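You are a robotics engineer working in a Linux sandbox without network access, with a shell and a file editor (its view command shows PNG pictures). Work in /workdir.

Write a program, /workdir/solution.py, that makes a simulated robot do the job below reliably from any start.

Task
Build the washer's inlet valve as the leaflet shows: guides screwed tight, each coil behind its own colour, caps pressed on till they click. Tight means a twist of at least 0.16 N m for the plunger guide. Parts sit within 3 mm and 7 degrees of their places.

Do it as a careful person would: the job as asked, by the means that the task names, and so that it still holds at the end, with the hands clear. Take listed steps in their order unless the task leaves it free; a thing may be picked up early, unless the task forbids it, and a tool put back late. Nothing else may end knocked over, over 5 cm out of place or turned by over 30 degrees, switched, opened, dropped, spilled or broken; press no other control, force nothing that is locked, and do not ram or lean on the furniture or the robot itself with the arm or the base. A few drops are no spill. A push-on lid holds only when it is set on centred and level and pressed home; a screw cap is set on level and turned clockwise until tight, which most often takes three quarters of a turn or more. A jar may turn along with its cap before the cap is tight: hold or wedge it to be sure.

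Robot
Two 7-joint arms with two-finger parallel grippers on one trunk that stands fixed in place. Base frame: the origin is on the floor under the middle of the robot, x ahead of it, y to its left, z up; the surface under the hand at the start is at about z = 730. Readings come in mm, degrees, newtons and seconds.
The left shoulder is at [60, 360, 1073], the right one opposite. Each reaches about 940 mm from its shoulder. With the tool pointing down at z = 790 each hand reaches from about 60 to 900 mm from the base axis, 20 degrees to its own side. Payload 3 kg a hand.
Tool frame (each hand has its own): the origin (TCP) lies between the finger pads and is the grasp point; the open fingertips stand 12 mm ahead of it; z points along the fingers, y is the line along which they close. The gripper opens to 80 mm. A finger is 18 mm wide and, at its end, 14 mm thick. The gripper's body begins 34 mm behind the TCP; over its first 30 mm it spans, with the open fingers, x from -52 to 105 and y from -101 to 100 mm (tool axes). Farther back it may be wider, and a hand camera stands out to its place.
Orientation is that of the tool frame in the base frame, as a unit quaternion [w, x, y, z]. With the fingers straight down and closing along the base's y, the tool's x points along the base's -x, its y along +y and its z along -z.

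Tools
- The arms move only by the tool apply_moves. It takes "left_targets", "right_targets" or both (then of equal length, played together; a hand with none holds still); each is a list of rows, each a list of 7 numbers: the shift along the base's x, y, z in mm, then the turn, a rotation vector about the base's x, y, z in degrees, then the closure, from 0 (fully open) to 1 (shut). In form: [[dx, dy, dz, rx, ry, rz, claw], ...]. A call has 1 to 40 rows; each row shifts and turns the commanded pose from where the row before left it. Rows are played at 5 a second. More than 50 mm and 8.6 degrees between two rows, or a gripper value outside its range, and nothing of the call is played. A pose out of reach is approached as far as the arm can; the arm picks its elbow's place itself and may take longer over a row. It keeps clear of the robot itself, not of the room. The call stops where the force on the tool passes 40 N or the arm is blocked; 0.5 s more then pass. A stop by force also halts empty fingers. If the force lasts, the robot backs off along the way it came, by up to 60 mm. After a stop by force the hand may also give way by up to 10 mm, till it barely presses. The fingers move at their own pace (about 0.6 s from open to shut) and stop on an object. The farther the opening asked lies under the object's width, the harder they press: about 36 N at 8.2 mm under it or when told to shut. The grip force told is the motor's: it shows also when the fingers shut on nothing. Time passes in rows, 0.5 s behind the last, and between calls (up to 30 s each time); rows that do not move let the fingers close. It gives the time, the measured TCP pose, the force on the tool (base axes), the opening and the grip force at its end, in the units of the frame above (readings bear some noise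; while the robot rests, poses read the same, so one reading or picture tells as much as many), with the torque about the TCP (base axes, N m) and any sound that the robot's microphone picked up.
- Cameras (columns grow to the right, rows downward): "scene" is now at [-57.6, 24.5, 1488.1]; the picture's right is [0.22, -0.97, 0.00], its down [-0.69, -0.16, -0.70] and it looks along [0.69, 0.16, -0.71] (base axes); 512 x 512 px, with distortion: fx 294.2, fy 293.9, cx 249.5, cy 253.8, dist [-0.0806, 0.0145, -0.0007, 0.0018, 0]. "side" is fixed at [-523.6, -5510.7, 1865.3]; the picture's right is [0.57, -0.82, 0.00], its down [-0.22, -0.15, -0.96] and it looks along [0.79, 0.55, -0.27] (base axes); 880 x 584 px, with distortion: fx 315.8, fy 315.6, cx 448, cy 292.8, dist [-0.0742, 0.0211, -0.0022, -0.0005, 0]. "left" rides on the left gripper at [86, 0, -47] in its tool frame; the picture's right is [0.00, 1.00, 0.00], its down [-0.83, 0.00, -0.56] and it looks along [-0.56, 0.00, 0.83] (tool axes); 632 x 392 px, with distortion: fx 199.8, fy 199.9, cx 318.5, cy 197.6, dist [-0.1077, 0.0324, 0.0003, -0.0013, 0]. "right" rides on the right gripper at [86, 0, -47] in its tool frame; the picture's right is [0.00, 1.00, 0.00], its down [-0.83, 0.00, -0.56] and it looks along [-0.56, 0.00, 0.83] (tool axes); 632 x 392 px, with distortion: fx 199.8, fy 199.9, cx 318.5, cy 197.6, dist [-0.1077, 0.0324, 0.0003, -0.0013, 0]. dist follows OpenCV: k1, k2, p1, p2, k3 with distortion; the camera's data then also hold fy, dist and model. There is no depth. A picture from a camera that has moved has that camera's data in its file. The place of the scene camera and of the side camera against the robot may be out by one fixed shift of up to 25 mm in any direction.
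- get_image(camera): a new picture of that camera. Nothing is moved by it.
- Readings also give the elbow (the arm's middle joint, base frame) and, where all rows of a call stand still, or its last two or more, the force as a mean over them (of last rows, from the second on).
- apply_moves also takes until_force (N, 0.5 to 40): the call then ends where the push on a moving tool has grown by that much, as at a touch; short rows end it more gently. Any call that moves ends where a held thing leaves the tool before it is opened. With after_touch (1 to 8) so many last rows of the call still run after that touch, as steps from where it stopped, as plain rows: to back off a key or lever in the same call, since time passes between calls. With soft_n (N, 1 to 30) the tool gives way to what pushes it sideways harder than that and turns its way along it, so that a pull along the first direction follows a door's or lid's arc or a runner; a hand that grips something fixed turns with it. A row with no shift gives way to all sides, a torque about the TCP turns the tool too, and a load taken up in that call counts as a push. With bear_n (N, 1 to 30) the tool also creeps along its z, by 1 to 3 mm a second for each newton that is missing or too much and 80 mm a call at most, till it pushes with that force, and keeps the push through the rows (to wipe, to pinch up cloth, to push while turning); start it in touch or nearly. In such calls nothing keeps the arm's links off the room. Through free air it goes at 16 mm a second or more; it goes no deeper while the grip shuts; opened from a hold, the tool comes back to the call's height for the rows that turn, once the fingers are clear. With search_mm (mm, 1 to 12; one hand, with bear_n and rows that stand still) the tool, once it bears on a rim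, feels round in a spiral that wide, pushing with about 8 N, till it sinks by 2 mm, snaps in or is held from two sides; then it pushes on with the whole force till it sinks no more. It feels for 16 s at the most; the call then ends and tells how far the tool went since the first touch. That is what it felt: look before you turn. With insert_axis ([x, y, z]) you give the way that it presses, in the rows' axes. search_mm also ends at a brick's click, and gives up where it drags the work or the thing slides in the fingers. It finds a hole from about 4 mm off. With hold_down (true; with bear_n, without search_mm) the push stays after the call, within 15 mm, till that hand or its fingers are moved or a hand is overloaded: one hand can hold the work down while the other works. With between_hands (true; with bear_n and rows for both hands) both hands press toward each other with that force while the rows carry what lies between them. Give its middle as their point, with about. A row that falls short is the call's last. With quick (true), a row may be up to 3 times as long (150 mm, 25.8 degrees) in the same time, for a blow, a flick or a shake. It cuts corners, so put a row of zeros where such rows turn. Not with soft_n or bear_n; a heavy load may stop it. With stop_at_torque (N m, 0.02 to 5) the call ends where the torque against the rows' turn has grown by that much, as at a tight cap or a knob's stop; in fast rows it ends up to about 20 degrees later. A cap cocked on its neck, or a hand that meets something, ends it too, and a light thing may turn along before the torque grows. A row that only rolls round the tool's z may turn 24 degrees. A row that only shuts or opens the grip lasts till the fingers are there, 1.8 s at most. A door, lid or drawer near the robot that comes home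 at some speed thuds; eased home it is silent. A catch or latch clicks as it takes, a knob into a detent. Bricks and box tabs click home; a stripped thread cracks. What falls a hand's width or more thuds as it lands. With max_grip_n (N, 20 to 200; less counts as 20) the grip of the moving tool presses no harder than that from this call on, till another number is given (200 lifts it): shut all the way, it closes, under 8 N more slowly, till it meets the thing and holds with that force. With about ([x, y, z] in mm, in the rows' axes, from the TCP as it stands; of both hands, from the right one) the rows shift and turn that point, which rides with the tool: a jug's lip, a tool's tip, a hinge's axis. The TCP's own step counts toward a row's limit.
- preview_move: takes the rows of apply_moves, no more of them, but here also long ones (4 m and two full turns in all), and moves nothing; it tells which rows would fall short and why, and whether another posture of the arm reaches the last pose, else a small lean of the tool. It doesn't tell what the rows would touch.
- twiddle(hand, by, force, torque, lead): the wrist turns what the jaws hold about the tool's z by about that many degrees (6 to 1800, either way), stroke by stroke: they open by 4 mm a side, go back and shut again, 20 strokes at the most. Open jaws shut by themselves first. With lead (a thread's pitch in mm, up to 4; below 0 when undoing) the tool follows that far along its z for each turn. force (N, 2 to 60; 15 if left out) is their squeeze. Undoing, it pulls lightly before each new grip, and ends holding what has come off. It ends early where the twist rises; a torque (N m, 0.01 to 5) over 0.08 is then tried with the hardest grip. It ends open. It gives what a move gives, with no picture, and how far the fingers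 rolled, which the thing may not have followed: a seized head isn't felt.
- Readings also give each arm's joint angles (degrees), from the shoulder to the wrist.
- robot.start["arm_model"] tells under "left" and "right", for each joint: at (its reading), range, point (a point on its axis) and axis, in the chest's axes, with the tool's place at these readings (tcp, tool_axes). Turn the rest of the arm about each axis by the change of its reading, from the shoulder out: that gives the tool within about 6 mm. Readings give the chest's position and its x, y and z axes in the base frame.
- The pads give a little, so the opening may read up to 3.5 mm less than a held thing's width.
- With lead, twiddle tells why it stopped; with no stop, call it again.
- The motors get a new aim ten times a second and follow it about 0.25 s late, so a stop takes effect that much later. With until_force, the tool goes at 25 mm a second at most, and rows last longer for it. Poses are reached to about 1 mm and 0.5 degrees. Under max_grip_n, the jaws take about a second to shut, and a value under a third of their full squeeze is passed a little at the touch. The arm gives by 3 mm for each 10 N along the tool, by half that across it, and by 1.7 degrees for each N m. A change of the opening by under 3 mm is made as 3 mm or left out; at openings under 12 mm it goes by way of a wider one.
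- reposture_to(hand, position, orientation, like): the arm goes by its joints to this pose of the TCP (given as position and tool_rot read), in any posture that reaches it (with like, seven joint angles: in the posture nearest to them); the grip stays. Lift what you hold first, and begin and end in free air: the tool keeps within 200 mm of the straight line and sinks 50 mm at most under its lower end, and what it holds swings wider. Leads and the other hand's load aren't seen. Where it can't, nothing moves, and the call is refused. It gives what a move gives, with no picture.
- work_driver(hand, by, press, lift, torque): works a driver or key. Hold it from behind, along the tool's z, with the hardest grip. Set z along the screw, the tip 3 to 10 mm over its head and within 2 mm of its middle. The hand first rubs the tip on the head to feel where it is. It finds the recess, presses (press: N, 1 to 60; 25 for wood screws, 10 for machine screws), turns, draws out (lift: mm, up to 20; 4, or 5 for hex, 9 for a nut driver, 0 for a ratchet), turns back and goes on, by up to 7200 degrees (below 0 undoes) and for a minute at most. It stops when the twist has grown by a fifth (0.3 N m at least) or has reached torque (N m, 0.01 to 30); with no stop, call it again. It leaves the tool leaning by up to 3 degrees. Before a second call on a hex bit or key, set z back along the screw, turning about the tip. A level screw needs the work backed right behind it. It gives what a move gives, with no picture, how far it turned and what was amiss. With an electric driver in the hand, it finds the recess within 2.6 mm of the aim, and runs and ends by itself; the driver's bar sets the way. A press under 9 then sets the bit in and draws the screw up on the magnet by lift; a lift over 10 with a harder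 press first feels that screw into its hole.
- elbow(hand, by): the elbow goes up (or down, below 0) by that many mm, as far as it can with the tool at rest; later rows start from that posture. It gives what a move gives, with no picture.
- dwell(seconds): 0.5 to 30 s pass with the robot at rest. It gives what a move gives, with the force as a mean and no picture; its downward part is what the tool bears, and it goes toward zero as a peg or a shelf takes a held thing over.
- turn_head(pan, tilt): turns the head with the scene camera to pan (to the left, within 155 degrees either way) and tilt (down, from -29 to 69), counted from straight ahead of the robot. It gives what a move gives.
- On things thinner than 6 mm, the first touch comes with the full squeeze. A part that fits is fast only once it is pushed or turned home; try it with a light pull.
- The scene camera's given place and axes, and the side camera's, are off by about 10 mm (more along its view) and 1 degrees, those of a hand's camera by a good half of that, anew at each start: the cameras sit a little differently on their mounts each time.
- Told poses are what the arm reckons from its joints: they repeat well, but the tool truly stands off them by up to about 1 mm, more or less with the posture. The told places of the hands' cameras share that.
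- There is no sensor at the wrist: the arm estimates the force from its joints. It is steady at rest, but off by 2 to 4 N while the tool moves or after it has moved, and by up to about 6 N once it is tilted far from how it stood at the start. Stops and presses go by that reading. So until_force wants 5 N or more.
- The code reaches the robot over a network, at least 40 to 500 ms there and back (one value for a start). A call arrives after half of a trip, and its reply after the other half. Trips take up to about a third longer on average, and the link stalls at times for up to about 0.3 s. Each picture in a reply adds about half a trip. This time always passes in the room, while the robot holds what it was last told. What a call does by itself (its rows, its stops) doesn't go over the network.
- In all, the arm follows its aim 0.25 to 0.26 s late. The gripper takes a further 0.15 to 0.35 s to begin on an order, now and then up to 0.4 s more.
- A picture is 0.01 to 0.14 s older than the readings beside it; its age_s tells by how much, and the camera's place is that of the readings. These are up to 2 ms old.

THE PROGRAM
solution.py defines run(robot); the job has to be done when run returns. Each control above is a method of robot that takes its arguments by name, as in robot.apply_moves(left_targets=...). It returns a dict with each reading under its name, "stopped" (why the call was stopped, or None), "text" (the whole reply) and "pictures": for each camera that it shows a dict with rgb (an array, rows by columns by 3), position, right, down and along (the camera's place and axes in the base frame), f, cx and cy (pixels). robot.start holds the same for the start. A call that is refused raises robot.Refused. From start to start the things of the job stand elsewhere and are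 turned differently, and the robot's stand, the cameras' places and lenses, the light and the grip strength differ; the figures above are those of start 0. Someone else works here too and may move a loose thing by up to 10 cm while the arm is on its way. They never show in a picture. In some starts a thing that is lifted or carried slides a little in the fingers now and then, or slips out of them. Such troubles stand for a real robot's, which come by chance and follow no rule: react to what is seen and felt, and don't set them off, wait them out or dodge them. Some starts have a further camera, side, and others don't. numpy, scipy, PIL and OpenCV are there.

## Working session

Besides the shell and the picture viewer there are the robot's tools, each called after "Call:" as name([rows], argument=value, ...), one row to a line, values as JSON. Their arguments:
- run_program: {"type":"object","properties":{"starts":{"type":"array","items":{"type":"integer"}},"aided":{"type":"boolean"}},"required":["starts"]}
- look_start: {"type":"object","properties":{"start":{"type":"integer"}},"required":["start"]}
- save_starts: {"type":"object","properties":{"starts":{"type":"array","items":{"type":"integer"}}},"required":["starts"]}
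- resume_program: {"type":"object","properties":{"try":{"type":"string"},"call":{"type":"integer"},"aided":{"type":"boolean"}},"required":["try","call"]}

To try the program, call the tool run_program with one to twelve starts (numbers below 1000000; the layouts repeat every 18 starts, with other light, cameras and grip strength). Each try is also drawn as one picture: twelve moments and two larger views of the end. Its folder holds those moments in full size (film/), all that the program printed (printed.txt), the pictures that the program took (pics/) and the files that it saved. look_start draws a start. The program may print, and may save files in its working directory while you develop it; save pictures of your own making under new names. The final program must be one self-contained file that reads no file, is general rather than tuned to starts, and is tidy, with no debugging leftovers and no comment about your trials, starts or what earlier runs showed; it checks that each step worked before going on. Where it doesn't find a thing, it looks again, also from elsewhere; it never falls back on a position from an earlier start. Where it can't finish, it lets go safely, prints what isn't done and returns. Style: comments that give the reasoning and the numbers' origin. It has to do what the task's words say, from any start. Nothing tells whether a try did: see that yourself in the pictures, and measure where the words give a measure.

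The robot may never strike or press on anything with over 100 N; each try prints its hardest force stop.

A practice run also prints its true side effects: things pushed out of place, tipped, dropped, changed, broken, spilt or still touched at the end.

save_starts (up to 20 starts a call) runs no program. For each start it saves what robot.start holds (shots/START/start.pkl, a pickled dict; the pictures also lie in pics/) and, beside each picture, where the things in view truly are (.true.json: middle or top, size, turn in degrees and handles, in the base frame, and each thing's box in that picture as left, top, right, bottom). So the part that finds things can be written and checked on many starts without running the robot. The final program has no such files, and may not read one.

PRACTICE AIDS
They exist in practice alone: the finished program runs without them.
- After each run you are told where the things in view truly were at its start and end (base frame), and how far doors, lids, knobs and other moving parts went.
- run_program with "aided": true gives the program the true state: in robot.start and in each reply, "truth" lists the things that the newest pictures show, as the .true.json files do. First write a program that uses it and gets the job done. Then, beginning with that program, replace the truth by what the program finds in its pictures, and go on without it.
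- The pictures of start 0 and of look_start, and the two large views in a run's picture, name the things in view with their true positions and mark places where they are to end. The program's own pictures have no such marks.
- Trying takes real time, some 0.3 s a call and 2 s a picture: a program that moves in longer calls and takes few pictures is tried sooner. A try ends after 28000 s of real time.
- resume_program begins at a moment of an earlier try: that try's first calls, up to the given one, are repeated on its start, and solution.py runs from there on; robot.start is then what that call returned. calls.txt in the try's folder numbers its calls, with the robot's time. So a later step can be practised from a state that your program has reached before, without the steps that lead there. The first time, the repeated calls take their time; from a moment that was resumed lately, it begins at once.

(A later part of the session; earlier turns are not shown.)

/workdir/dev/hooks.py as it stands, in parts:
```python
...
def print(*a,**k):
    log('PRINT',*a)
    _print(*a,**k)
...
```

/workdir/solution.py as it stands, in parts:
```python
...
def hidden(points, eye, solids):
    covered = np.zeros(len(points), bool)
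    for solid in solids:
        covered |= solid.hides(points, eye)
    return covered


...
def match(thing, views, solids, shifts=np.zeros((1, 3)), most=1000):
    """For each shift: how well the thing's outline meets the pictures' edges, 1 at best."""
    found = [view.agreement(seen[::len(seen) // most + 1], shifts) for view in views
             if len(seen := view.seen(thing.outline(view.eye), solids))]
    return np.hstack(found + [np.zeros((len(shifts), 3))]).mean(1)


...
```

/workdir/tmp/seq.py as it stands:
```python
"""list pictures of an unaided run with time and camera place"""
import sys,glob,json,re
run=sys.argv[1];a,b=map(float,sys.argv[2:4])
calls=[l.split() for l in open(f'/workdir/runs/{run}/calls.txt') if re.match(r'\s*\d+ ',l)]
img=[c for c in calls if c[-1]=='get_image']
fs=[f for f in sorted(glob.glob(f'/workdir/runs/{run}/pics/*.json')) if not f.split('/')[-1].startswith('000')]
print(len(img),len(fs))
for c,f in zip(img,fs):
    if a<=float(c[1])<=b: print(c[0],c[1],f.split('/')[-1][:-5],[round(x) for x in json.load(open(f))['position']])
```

Call:
run_program(starts=[314,315,317,330,324])

```text
start 314: the program ran to its end; ended at 1288 s after 567 calls; force stops 2, the hardest at 41 N; side effects: none; picture: runs/047_start314/film.png
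truly, at the start (base frame, mm): diaphragm middle [585.0, 332.0, 741.0], turned -63.0 degrees; plunger middle [453.0, 329.0, 735.0], turned 3.0 degrees; red coil middle [618.0, -283.0, 753.0], turned -84.0 degrees; diaphragm middle [723.0, 190.0, 751.0], turned 61.0 degrees; plunger middle [739.0, 149.0, 758.0], turned 74.0 degrees; blue coil middle [443.0, -207.0, 753.0], turned -29.0 degrees; diaphragm middle [461.0, -25.0, 751.0], turned -162.0 degrees; plunger middle [703.0, 131.0, 758.0], turned -96.0 degrees; yellow coil middle [637.0, -200.0, 753.0], turned -90.0 degrees; inlet filter middle [413.0, -53.0, 762.0], turned 60.0 degrees; plunger guide middle [641.0, 175.0, 760.0], turned 17.0 degrees; coil cap middle [541.0, -191.0, 746.0], turned 13.0 degrees; plunger guide middle [655.0, 230.0, 771.0], turned -90.0 degrees; coil cap middle [545.0, -242.0, 746.0], turned -90.0 degrees; plunger guide middle [540.0, 265.0, 771.0], turned -90.0 degrees; coil cap middle [545.0, -304.0, 746.0], turned -90.0 degrees
truly, at the end (base frame, mm): diaphragm middle [642.0, -84.0, 781.0], turned -81.0 degrees; plunger middle [642.0, -84.0, 799.0], turned -34.0 degrees; red coil middle [644.0, 44.0, 810.0], turned -91.0 degrees; diaphragm middle [642.0, 44.0, 781.0], turned 62.0 degrees; plunger middle [642.0, -21.0, 799.0], turned 58.0 degrees; blue coil middle [645.0, -20.0, 810.0], turned -90.0 degrees; diaphragm middle [642.0, -20.0, 781.0], turned -162.0 degrees; plunger middle [642.0, 44.0, 799.0], turned -95.0 degrees; yellow coil middle [644.0, -84.0, 810.0], turned -91.0 degrees; inlet filter middle [584.0, -20.0, 776.0], turned 30.0 degrees; plunger guide middle [642.0, -84.0, 801.0], turned -98.0 degrees; coil cap middle [642.0, 44.0, 830.0], turned 13.0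 degrees; plunger guide middle [642.0, 44.0, 801.0], turned -91.0 degrees; coil cap middle [642.0, -20.0, 830.0], turned -74.0 degrees; plunger guide middle [642.0, -20.0, 801.0], turned -105.0 degrees; coil cap middle [642.0, -84.0, 830.0], turned -75.0 degrees
The valve is built.

start 315: the program ran to its end; ended at 1725 s after 648 calls; force stops 0; side effects: none; picture: runs/047_start315/film.png
truly, at the start (base frame, mm): diaphragm middle [709.0, 82.0, 751.0], turned -124.0 degrees; plunger middle [478.0, -61.0, 758.0], turned -51.0 degrees; red coil middle [632.0, -335.0, 753.0], turned -90.0 degrees; diaphragm middle [454.0, 233.0, 751.0], turned 82.0 degrees; plunger middle [685.0, 241.0, 758.0], turned -172.0 degrees; blue coil middle [462.0, -240.0, 753.0], turned -90.0 degrees; diaphragm middle [726.0, 163.0, 751.0], turned 120.0 degrees; plunger middle [760.0, -21.0, 735.0], turned -92.0 degrees; yellow coil middle [637.0, -250.0, 753.0], turned -90.0 degrees; inlet filter middle [454.0, -429.0, 740.0], turned 6.0 degrees; plunger guide middle [640.0, 100.0, 771.0], turned -90.0 degrees; coil cap middle [545.0, -230.0, 746.0], turned -90.0 degrees; plunger guide middle [631.0, 166.0, 760.0], turned 125.0 degrees; coil cap middle [545.0, -292.0, 746.0], turned -90.0 degrees; plunger guide middle [540.0, 215.0, 771.0], turned -90.0 degrees; coil cap middle [535.0, -358.0, 746.0], turned -157.0 degrees
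truly, at the end (base frame, mm): diaphragm middle [641.0, -7.0, 781.0], turned -124.0 degrees; red coil middle [644.0, -7.0, 810.0], turned -91.0 degrees; diaphragm middle [641.0, -135.0, 781.0], turned 68.0 degrees; plunger middle [641.0, -71.0, 799.0], turned 174.0 degrees; blue coil middle [643.0, -71.0, 810.0], turned -91.0 degrees; diaphragm middle [641.0, -71.0, 781.0], turned 105.0 degrees; yellow coil middle [643.0, -134.0, 810.0], turned -92.0 degrees; inlet filter middle [583.0, -70.0, 776.0], turned 26.0 degrees; plunger guide middle [641.0, -7.0, 801.0], turned -88.0 degrees; coil cap middle [641.0, -7.0, 830.0], turned -75.0 degrees; plunger guide middle [641.0, -135.0, 801.0], turned 32.0 degrees; coil cap middle [641.0, -71.0, 830.0], turned -90.0 degrees; plunger guide middle [641.0, -71.0, 801.0], turned -107.0 degrees; coil cap middle [641.0, -135.0, 830.0], turned -143.0 degrees
The valve is built.

start 317: the program ran to its end; ended at 1428 s after 614 calls; force stops 0; side effects: none; picture: runs/047_start317/film.png
truly, at the start (base frame, mm): diaphragm middle [622.0, 205.0, 751.0], turned 14.0 degrees; plunger middle [480.0, -29.0, 758.0], turned 93.0 degrees; red coil middle [682.0, -235.0, 753.0], turned -90.0 degrees; diaphragm middle [560.0, 23.0, 751.0], turned -90.0 degrees; plunger middle [476.0, -76.0, 758.0], turned -153.0 degrees; blue coil middle [512.0, -140.0, 753.0], turned -90.0 degrees; diaphragm middle [454.0, 88.0, 751.0], turned 122.0 degrees; plunger middle [503.0, 140.0, 758.0], turned -170.0 degrees; yellow coil middle [687.0, -150.0, 753.0], turned -90.0 degrees; inlet filter middle [530.0, -213.0, 762.0], turned 158.0 degrees; plunger guide middle [679.0, 183.0, 760.0], turned -84.0 degrees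; coil cap middle [595.0, -130.0, 746.0], turned -90.0 degrees; plunger guide middle [705.0, 280.0, 771.0], turned -90.0 degrees; coil cap middle [595.0, -192.0, 746.0], turned -90.0 degrees; plunger guide middle [590.0, 315.0, 771.0], turned -90.0 degrees; coil cap middle [595.0, -254.0, 746.0], turned -90.0 degrees
truly, at the end (base frame, mm): red coil middle [692.0, 94.0, 810.0], turned -90.0 degrees; blue coil middle [693.0, 30.0, 810.0], turned -90.0 degrees; yellow coil middle [692.0, -34.0, 810.0], turned -91.0 degrees; inlet filter middle [633.0, 31.0, 776.0], turned 158.0 degrees; plunger guide middle [690.0, -33.0, 801.0], turned 2.0 degrees; coil cap middle [690.0, 95.0, 830.0], turned -91.0 degrees; plunger guide middle [690.0, 95.0, 801.0], turned -105.0 degrees; coil cap middle [690.0, 31.0, 830.0], turned -75.0 degrees; plunger guide middle [690.0, 31.0, 801.0], turned -105.0 degrees; coil cap middle [690.0, -33.0, 830.0], turned -90.0 degrees
filter at the inlet: the filter at the inlet didn't go in
The valve is built.

start 330: the program ran to its end; ended at 1393 s after 532 calls; force stops 0; side effects: none; picture: runs/047_start330/film.png
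truly, at the start (base frame, mm): diaphragm middle [622.0, 74.0, 751.0], turned -77.0 degrees; plunger middle [639.0, 183.0, 758.0], turned -149.0 degrees; red coil middle [782.0, -135.0, 753.0], turned -90.0 degrees; diaphragm middle [537.0, 134.0, 741.0], turned -99.0 degrees; plunger middle [634.0, 111.0, 758.0], turned 8.0 degrees; blue coil middle [642.0, -58.0, 753.0], turned -134.0 degrees; diaphragm middle [657.0, 474.0, 741.0], turned 97.0 degrees; plunger middle [626.0, 405.0, 758.0], turned -122.0 degrees; yellow coil middle [787.0, -50.0, 753.0], turned -90.0 degrees; inlet filter middle [839.0, -136.0, 762.0], turned -74.0 degrees; plunger guide middle [790.0, 300.0, 771.0], turned -90.0 degrees; coil cap middle [695.0, -30.0, 746.0], turned -90.0 degrees; plunger guide middle [805.0, 380.0, 771.0], turned -90.0 degrees; coil cap middle [695.0, -92.0, 746.0], turned -90.0 degrees; plunger guide middle [690.0, 415.0, 771.0], turned -90.0 degrees; coil cap middle [695.0, -154.0, 746.0], turned -90.0 degrees
truly, at the end (base frame, mm): red coil middle [793.0, 194.0, 810.0], turned -91.0 degrees; blue coil middle [793.0, 131.0, 810.0], turned -88.0 degrees; yellow coil middle [794.0, 66.0, 810.0], turned -91.0 degrees; inlet filter middle [733.0, 130.0, 776.0], turned -74.0 degrees; plunger guide middle [791.0, 194.0, 801.0], turned -90.0 degrees; coil cap middle [791.0, 194.0, 830.0], turned -75.0 degrees; plunger guide middle [791.0, 130.0, 801.0], turned -105.0 degrees; coil cap middle [791.0, 130.0, 830.0], turned -90.0 degrees; plunger guide middle [791.0, 66.0, 801.0], turned -105.0 degrees; coil cap middle [791.0, 66.0, 830.0], turned -75.0 degrees
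The valve is built.

start 324: the program ran to its end; ended at 1365 s after 599 calls; force stops 1, the hardest at 55 N; side effects: none; picture: runs/047_start324/film.png
truly, at the start (base frame, mm): diaphragm middle [579.0, 151.0, 751.0], turned -98.0 degrees; plunger middle [809.0, 179.0, 758.0], turned 85.0 degrees; red coil middle [732.0, -135.0, 753.0], turned -90.0 degrees; diaphragm middle [822.0, 235.0, 751.0], turned -23.0 degrees; plunger middle [618.0, 49.0, 758.0], turned -148.0 degrees; blue coil middle [585.0, -33.0, 753.0], turned -135.0 degrees; diaphragm middle [808.0, 368.0, 751.0], turned -174.0 degrees; plunger middle [667.0, 480.0, 735.0], turned -1.0 degrees; yellow coil middle [737.0, -50.0, 753.0], turned -90.0 degrees; inlet filter middle [507.0, 96.0, 762.0], turned -34.0 degrees; plunger guide middle [749.0, 288.0, 760.0], turned 79.0 degrees; coil cap middle [645.0, -30.0, 746.0], turned -90.0 degrees; plunger guide middle [755.0, 380.0, 771.0], turned -90.0 degrees; coil cap middle [645.0, -92.0, 746.0], turned -90.0 degrees; plunger guide middle [659.0, 399.0, 760.0], turned -178.0 degrees; coil cap middle [645.0, -154.0, 746.0], turned -90.0 degrees
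truly, at the end (base frame, mm): red coil middle [743.0, 194.0, 810.0], turned -90.0 degrees; blue coil middle [743.0, 131.0, 810.0], turned -90.0 degrees; yellow coil middle [742.0, 67.0, 810.0], turned -91.0 degrees; inlet filter middle [683.0, 131.0, 776.0], turned -20.0 degrees; plunger guide middle [740.0, 131.0, 801.0], turned -54.0 degrees; coil cap middle [741.0, 195.0, 830.0], turned -75.0 degrees; plunger guide middle [741.0, 195.0, 801.0], turned -90.0 degrees; coil cap middle [740.0, 131.0, 830.0], turned -75.0 degrees; plunger guide middle [740.0, 67.0, 801.0], turned -111.0 degrees; coil cap middle [740.0, 67.0, 830.0], turned -75.0 degrees
The valve is built.
```

```bash
cd /workdir && cmp solution.py tmp/final_3.py && echo "solution.py = final_3"; ls runs | tail -6
```

```text
solution.py = final_3
046_start312
047_start314
047_start315
047_start317
047_start324
047_start330
```

Call:
run_program(starts=[301,304,311,316,321])

```text
start 301: the program ran to its end; ended at 1422 s after 609 calls; force stops 1, the hardest at 55 N; side effects: none; picture: runs/048_start301/film.png
truly, at the start (base frame, mm): diaphragm middle [627.0, 142.0, 751.0], turned 125.0 degrees; plunger middle [456.0, 179.0, 758.0], turned -46.0 degrees; red coil middle [687.0, -263.0, 753.0], turned 0.0 degrees; diaphragm middle [484.0, -5.0, 751.0], turned 35.0 degrees; plunger middle [683.0, 188.0, 758.0], turned -100.0 degrees; blue coil middle [513.0, -190.0, 753.0], turned -90.0 degrees; diaphragm middle [490.0, 295.0, 751.0], turned -20.0 degrees; plunger middle [629.0, -173.0, 758.0], turned -137.0 degrees; yellow coil middle [688.0, -200.0, 753.0], turned -90.0 degrees; inlet filter middle [509.0, -320.0, 762.0], turned 0.0 degrees; plunger guide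 middle [683.0, 137.0, 760.0], turned -172.0 degrees; coil cap middle [595.0, -180.0, 746.0], turned -90.0 degrees; plunger guide middle [705.0, 230.0, 771.0], turned -90.0 degrees; coil cap middle [595.0, -242.0, 746.0], turned -90.0 degrees; plunger guide middle [590.0, 265.0, 771.0], turned -90.0 degrees; coil cap middle [595.0, -304.0, 746.0], turned -90.0 degrees
truly, at the end (base frame, mm): red coil middle [694.0, 44.0, 810.0], turned -91.0 degrees; blue coil middle [694.0, -21.0, 810.0], turned -91.0 degrees; yellow coil middle [694.0, -85.0, 810.0], turned -90.0 degrees; inlet filter middle [634.0, -21.0, 776.0], turned 17.0 degrees; plunger guide middle [691.0, -85.0, 801.0], turned 28.0 degrees; coil cap middle [692.0, 43.0, 830.0], turned -74.0 degrees; plunger guide middle [692.0, 43.0, 801.0], turned -91.0 degrees; coil cap middle [692.0, -21.0, 830.0], turned -90.0 degrees; plunger guide middle [692.0, -21.0, 801.0], turned -105.0 degrees; coil cap middle [691.0, -85.0, 830.0], turned -75.0 degrees
guide at the yellow seat: the left hand was stopped on its way
The valve is built.

start 304: the program ran to its end; ended at 1402 s after 601 calls; force stops 0; side effects: none; picture: runs/048_start304/film.png
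truly, at the start (base frame, mm): diaphragm middle [370.0, 306.0, 751.0], turned 86.0 degrees; plunger middle [498.0, 359.0, 758.0], turned 75.0 degrees; red coil middle [600.0, -251.0, 753.0], turned -83.0 degrees; diaphragm middle [442.0, 8.0, 751.0], turned 169.0 degrees; plunger middle [339.0, -106.0, 748.0], turned 131.0 degrees; blue coil middle [413.0, -140.0, 753.0], turned -90.0 degrees; diaphragm middle [427.0, 348.0, 751.0], turned 53.0 degrees; plunger middle [667.0, -55.0, 758.0], turned 27.0 degrees; yellow coil middle [588.0, -150.0, 753.0], turned -90.0 degrees; inlet filter middle [371.0, 66.0, 762.0], turned -167.0 degrees; plunger guide middle [590.0, 200.0, 771.0], turned -90.0 degrees; coil cap middle [495.0, -130.0, 746.0], turned -90.0 degrees; plunger guide middle [605.0, 280.0, 771.0], turned -90.0 degrees; coil cap middle [490.0, -207.0, 746.0], turned -10.0 degrees; plunger guide middle [500.0, 268.0, 760.0], turned -143.0 degrees; coil cap middle [495.0, -254.0, 746.0], turned -90.0 degrees
truly, at the end (base frame, mm): red coil middle [594.0, 93.0, 810.0], turned -91.0 degrees; blue coil middle [593.0, 30.0, 810.0], turned -90.0 degrees; yellow coil middle [594.0, -34.0, 810.0], turned -91.0 degrees; inlet filter middle [534.0, 29.0, 776.0], turned 147.0 degrees; plunger guide middle [591.0, 94.0, 801.0], turned -91.0 degrees; coil cap middle [591.0, 94.0, 830.0], turned -89.0 degrees; plunger guide middle [591.0, 30.0, 801.0], turned -106.0 degrees; coil cap middle [591.0, 30.0, 830.0], turned -9.0 degrees; plunger guide middle [591.0, -34.0, 801.0], turned -11.0 degrees; coil cap middle [591.0, -34.0, 830.0], turned -74.0 degrees
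plunger at the red seat: the left hand was stopped on its way
The valve is built.

start 311: the program ran to its end; ended at 1505 s after 633 calls; force stops 0; side effects: none; picture: runs/048_start311/film.png
truly, at the start (base frame, mm): diaphragm middle [512.0, 115.0, 751.0], turned -79.0 degrees; plunger middle [616.0, 1.0, 758.0], turned -60.0 degrees; red coil middle [733.0, -185.0, 753.0], turned -90.0 degrees; diaphragm middle [578.0, -38.0, 751.0], turned -165.0 degrees; plunger middle [755.0, 378.0, 758.0], turned -78.0 degrees; blue coil middle [563.0, -90.0, 753.0], turned -90.0 degrees; diaphragm middle [607.0, 183.0, 751.0], turned -105.0 degrees; plunger middle [623.0, 63.0, 758.0], turned 31.0 degrees; yellow coil middle [738.0, -100.0, 753.0], turned -90.0 degrees; inlet filter middle [591.0, 78.0, 762.0], turned 17.0 degrees; plunger guide middle [727.0, 275.0, 760.0], turned 155.0 degrees; coil cap middle [645.0, -80.0, 746.0], turned -90.0 degrees; plunger guide middle [755.0, 330.0, 771.0], turned -90.0 degrees; coil cap middle [645.0, -142.0, 746.0], turned -90.0 degrees; plunger guide middle [640.0, 365.0, 771.0], turned -90.0 degrees; coil cap middle [645.0, -204.0, 746.0], turned -90.0 degrees
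truly, at the end (base frame, mm): diaphragm middle [743.0, 16.0, 781.0], turned -78.0 degrees; plunger middle [743.0, 80.0, 799.0], turned -61.0 degrees; red coil middle [744.0, 144.0, 810.0], turned -91.0 degrees; diaphragm middle [743.0, 80.0, 781.0], turned -135.0 degrees; plunger middle [742.0, 17.0, 799.0], turned -124.0 degrees; blue coil middle [745.0, 80.0, 810.0], turned -89.0 degrees; diaphragm middle [743.0, 143.0, 781.0], turned -104.0 degrees; plunger middle [743.0, 143.0, 799.0], turned 30.0 degrees; yellow coil middle [745.0, 15.0, 810.0], turned -91.0 degrees; inlet filter middle [684.0, 80.0, 776.0], turned -14.0 degrees; plunger guide middle [743.0, 16.0, 801.0], turned 172.0 degrees; coil cap middle [742.0, 144.0, 830.0], turned -89.0 degrees; plunger guide middle [742.0, 144.0, 801.0], turned -105.0 degrees; coil cap middle [742.0, 80.0, 830.0], turned -75.0 degrees; plunger guide middle [742.0, 80.0, 801.0], turned -105.0 degrees; coil cap middle [743.0, 16.0, 830.0], turned -91.0 degrees
guide at the yellow seat: the guide isn't where it was
cap at the yellow seat: the cap isn't where it was
The valve is built.

start 316: the program ran to its end; ended at 1963 s after 800 calls; force stops 0; side effects: none; picture: runs/048_start316/film.png
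truly, at the start (base frame, mm): diaphragm middle [553.0, 146.0, 751.0], turned 139.0 degrees; plunger middle [470.0, 7.0, 758.0], turned 129.0 degrees; red coil middle [683.0, -185.0, 753.0], turned -90.0 degrees; diaphragm middle [758.0, 401.0, 751.0], turned -8.0 degrees; plunger middle [644.0, 424.0, 748.0], turned 57.0 degrees; blue coil middle [491.0, -93.0, 753.0], turned 83.0 degrees; diaphragm middle [543.0, 88.0, 751.0], turned 135.0 degrees; plunger middle [816.0, 7.0, 735.0], turned 58.0 degrees; yellow coil middle [688.0, -100.0, 753.0], turned -90.0 degrees; inlet filter middle [693.0, -228.0, 762.0], turned -99.0 degrees; plunger guide middle [690.0, 250.0, 771.0], turned -90.0 degrees; coil cap middle [591.0, -66.0, 746.0], turned -104.0 degrees; plunger guide middle [705.0, 330.0, 771.0], turned -90.0 degrees; coil cap middle [595.0, -142.0, 746.0], turned -90.0 degrees; plunger guide middle [590.0, 365.0, 771.0], turned -90.0 degrees; coil cap middle [595.0, -204.0, 746.0], turned -90.0 degrees
truly, at the end (base frame, mm): red coil middle [694.0, 144.0, 810.0], turned -89.0 degrees; blue coil middle [694.0, 80.0, 810.0], turned -92.0 degrees; yellow coil middle [694.0, 16.0, 810.0], turned -93.0 degrees; inlet filter middle [634.0, 81.0, 776.0], turned -99.0 degrees; plunger guide middle [692.0, 144.0, 801.0], turned -91.0 degrees; coil cap middle [692.0, 144.0, 830.0], turned -88.0 degrees; plunger guide middle [691.0, 80.0, 801.0], turned -105.0 degrees; coil cap middle [691.0, 80.0, 830.0], turned -75.0 degrees; plunger guide middle [691.0, 16.0, 801.0], turned -105.0 degrees; coil cap middle [691.0, 16.0, 830.0], turned -75.0 degrees
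plunger at the yellow seat: the plunger is out of reach
plunger at the yellow seat: the plunger can't be brought to its place
The valve is built.

start 321: the program ran to its end; ended at 1206 s after 552 calls; force stops 0; side effects: none; picture: runs/048_start321/film.png
truly, at the start (base frame, mm): diaphragm middle [472.0, 42.0, 751.0], turned -79.0 degrees; plunger middle [682.0, 284.0, 758.0], turned 107.0 degrees; red coil middle [682.0, -285.0, 753.0], turned -90.0 degrees; diaphragm middle [528.0, -51.0, 751.0], turned -90.0 degrees; plunger middle [505.0, 10.0, 758.0], turned 104.0 degrees; blue coil middle [512.0, -190.0, 753.0], turned -90.0 degrees; diaphragm middle [475.0, 339.0, 741.0], turned 165.0 degrees; plunger middle [560.0, -94.0, 758.0], turned 16.0 degrees; yellow coil middle [687.0, -200.0, 753.0], turned -90.0 degrees; inlet filter middle [765.0, -159.0, 762.0], turned -88.0 degrees; plunger guide middle [690.0, 150.0, 771.0], turned -90.0 degrees; coil cap middle [595.0, -180.0, 746.0], turned -90.0 degrees; plunger guide middle [705.0, 230.0, 771.0], turned -90.0 degrees; coil cap middle [595.0, -242.0, 746.0], turned -90.0 degrees; plunger guide middle [571.0, 250.0, 760.0], turned -179.0 degrees; coil cap middle [595.0, -323.0, 746.0], turned -118.0 degrees
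truly, at the end (base frame, mm): red coil middle [693.0, 44.0, 810.0], turned -88.0 degrees; blue coil middle [693.0, -20.0, 810.0], turned -88.0 degrees; yellow coil middle [693.0, -84.0, 810.0], turned -92.0 degrees; inlet filter middle [633.0, -19.0, 776.0], turned -88.0 degrees; plunger guide middle [691.0, 44.0, 801.0], turned -91.0 degrees; coil cap middle [691.0, 44.0, 830.0], turned -75.0 degrees; plunger guide middle [691.0, -20.0, 801.0], turned -106.0 degrees; coil cap middle [691.0, -20.0, 830.0], turned -89.0 degrees; plunger guide middle [690.0, -84.0, 801.0], turned -114.0 degrees; coil cap middle [690.0, -84.0, 830.0], turned -103.0 degrees
The valve is built.
```

```bash
cd /workdir && cmp solution.py tmp/final_3.py && echo "solution.py = final_3" && cat > tmp/hidden.py <<'EOF'
import glob,json,re,cv2,numpy as np
rows=[]
for d in sorted(glob.glob('runs/04[78]_*')):
    calls=[l.split() for l in open(d+'/calls.txt') if re.match(r'\s*\d+ ',l)]
    img=[c for c in calls if c[-1]=='get_image']
    fs=[f for f in sorted(glob.glob(d+'/pics/*.png')) if not f.split('/')[-1].startswith('000')]
    moves=lambda a,b:sum(c[-1]=='apply_moves' and int(a[0])<int(c[0])<int(b[0]) for c in calls)
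    # a long run of moves without a picture is the screwing; two pictures before it the guide hangs over its seat
    k=[i-1 for i in range(1,len(img)-1) if moves(img[i],img[i+1])>=17 and float(img[i+1][1])-float(img[i][1])>60]
    print(d[5:],[fs[i].split('/')[-1][:3] for i in k])
    T=[]
    for i in k[:3]:
        im=cv2.imread(fs[i])[90:270,193:443].copy();cv2.putText(im,d[-3:],(3,14),0,.5,(0,255,255),2);T.append(im)
    while len(T)<3: T.append(np.zeros((180,250,3),np.uint8))
    rows.append(np.hstack(T))
cv2.imwrite('tmp/hidden.png',np.vstack([np.hstack(rows[i:i+2]) for i in range(0,10,2)]))
EOF
python3 tmp/hidden.py; for s in 301 304; do echo == $s; python3 tmp/seq.py 048_start$s 170 720 | awk '{printf "%s|%s|%s%s%s  ",$2,$3,$4,$5,$6}'; echo; done
```

```text
solution.py = final_3
047_start314 ['196', '253', '332']
047_start315 ['266', '321', '398']
047_start317 ['171', '229', '329']
047_start324 ['198', '280', '359']
047_start330 ['172', '230', '286']
048_start301 ['177', '235', '391']
048_start304 ['226', '282', '361']
048_start311 ['170', '228', '352']
048_start316 ['471', '525', '580']
048_start321 ['196', '253', '332']
== 301
160||  176.8|099_left|[616,-41,865]  189.0|108_left|[615,-41,871]  194.0|112_left|[611,188,872]  198.3|115_left|[682,274,858]  207.2|120_left|[647,120,884]  215.4|126_left|[648,118,892]  227.7|132_right|[644,-248,849]  232.1|134_right|[546,-195,858]  241.1|140_right|[608,-43,885]  249.4|146_right|[609,-43,892]  260.9|152_left|[419,116,848]  265.3|154_left|[380,222,857]  275.6|160_left|[616,-41,884]  283.6|165_left|[616,-43,890]  290.0|169_left|[685,161,877]  294.3|172_left|[621,252,883]  303.6|177_left|[606,67,935]  317.4|183_left|[609,67,943]  406.1|212_left|[732,118,901]  424.1|223_left|[649,120,901]  431.1|227_left|[571,196,877]  435.4|230_left|[506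,287,883]  445.3|235_left|[615,24,935]  459.0|241_left|[615,23,942]  548.3|269_left|[732,54,900]  566.6|279_left|[654,58,901]  571.3|282_left|[640,116,856]  575.7|284_left|[661,178,856]  582.8|288_left|[675,176,859]  587.2|290_left|[567,87,808]  608.4|301_left|[534,193,867]  613.0|303_left|[551,256,867]  617.6|307_left|[599,286,878]  622.0|309_left|[498,240,883]  636.1|318_left|[633,-53,904]  641.0|320_left|[686,46,904]  646.0|322_left|[752,-44,904]  658.9|325_right|[636,-57,898]  663.3|327_right|[664,-139,898]  675.6|331_left|[370,69,970]  678.4|333_left|[500,70,970]  681.1|335_left|[630,70,970]  684.3|337_left|[629,270,970]  687.0|339_left|[500,270,970]  689.8|341_left|[370,270,970]  698.4|344_right|[365,-104,972]  701.2|346_right|[495,-106,971]  704.0|348_right|[625,-106,972]  707.1|351_right|[626,-305,972]  709.8|353_right|[496,-305,972]  712.6|355_right|[365,-305,972]  
== 304
158||  178.1|098_left|[508,-13,866]  185.7|103_left|[511,-13,874]  191.3|108_left|[702,8,860]  195.6|110_left|[594,-14,857]  209.2|119_left|[533,-7,890]  214.1|122_left|[584,97,890]  219.0|124_left|[656,8,890]  226.9|127_left|[538,72,889]  231.2|129_left|[569,147,889]  236.0|131_left|[270,115,966]  238.9|134_left|[400,115,966]  241.5|136_left|[530,115,965]  244.6|138_left|[530,315,965]  247.3|140_left|[400,315,965]  249.9|142_left|[270,315,966]  258.8|146_right|[259,-63,982]  261.5|148_right|[389,-64,982]  264.1|150_right|[519,-63,982]  267.2|153_right|[519,-263,981]  269.9|155_right|[388,-263,982]  272.6|157_right|[259,-263,982]  302.5|162_right|[621,21,860]  306.8|164_right|[590,-94,858]  315.4|170_right|[518,50,886]  323.4|175_right|[517,50,894]  340.3|182_right|[279,-49,851]  344.6|184_right|[278,-168,849]  354.4|190_right|[530,-31,887]  362.2|195_right|[531,-31,894]  374.5|201_left|[494,431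,851]  378.7|203_left|[413,358,858]  389.2|208_left|[509,-13,885]  397.2|214_left|[507,-14,891]  403.3|218_left|[605,270,871]  407.5|220_left|[508,221,882]  416.1|226_left|[509,115,935]  429.3|231_left|[509,116,943]  518.9|260_left|[635,167,900]  536.4|270_left|[550,168,901]  543.2|274_left|[592,207,873]  547.5|277_left|[523,300,882]  557.1|282_left|[517,72,936]  570.3|287_left|[517,71,943]  660.8|315_left|[635,102,901]  678.8|326_left|[553,105,902]  683.3|328_left|[483,210,851]  687.6|330_left|[494,278,851]  691.1|334_left|[474,295,854]  695.6|336_left|[533,248,895]  
```

View /workdir/tmp/hidden.png

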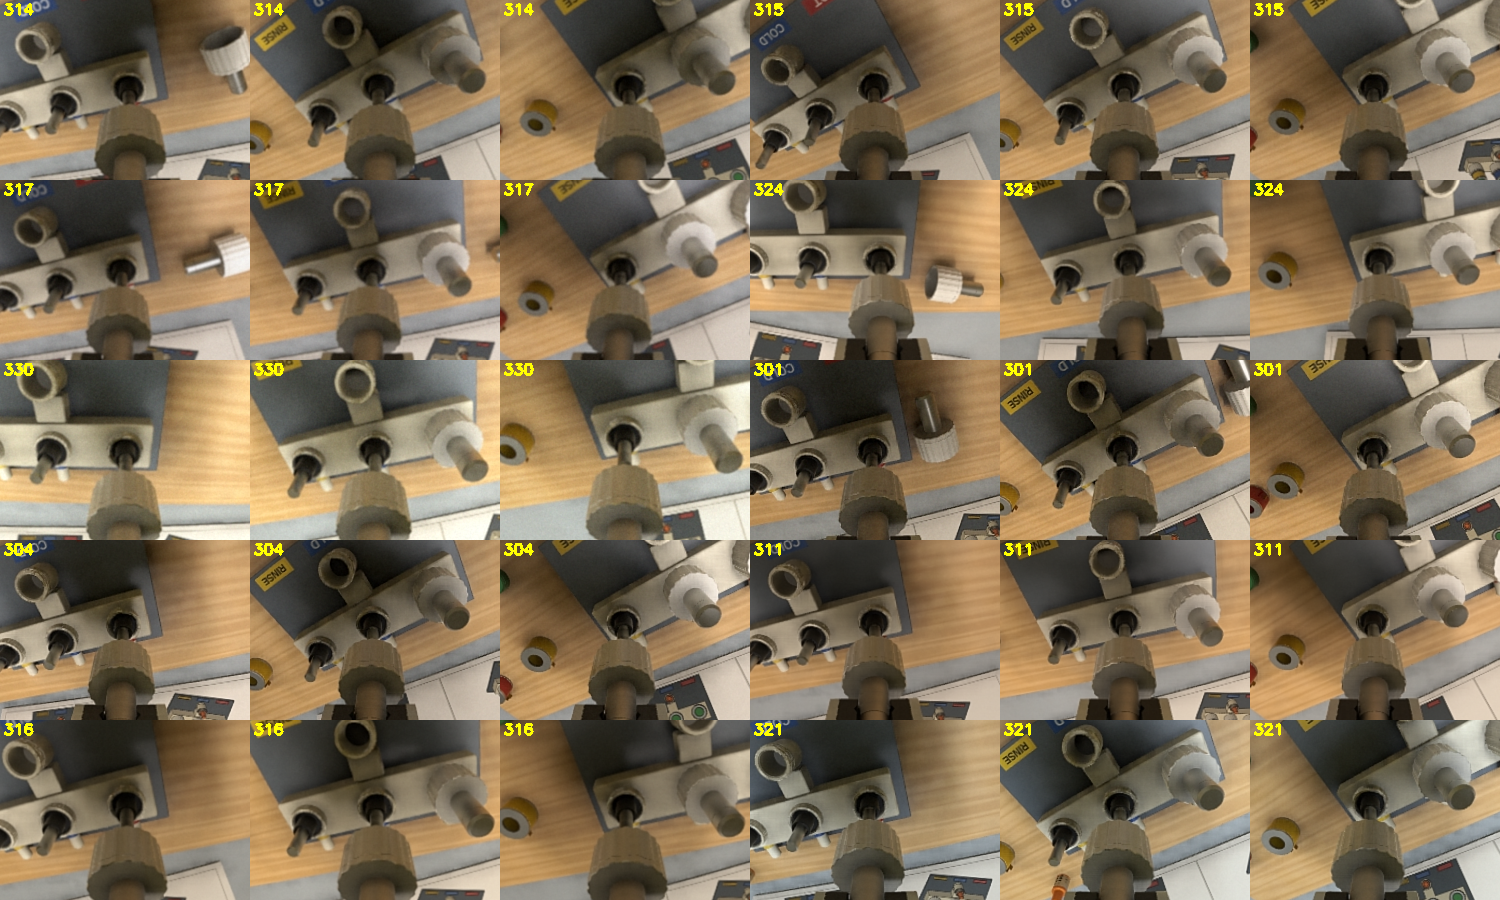

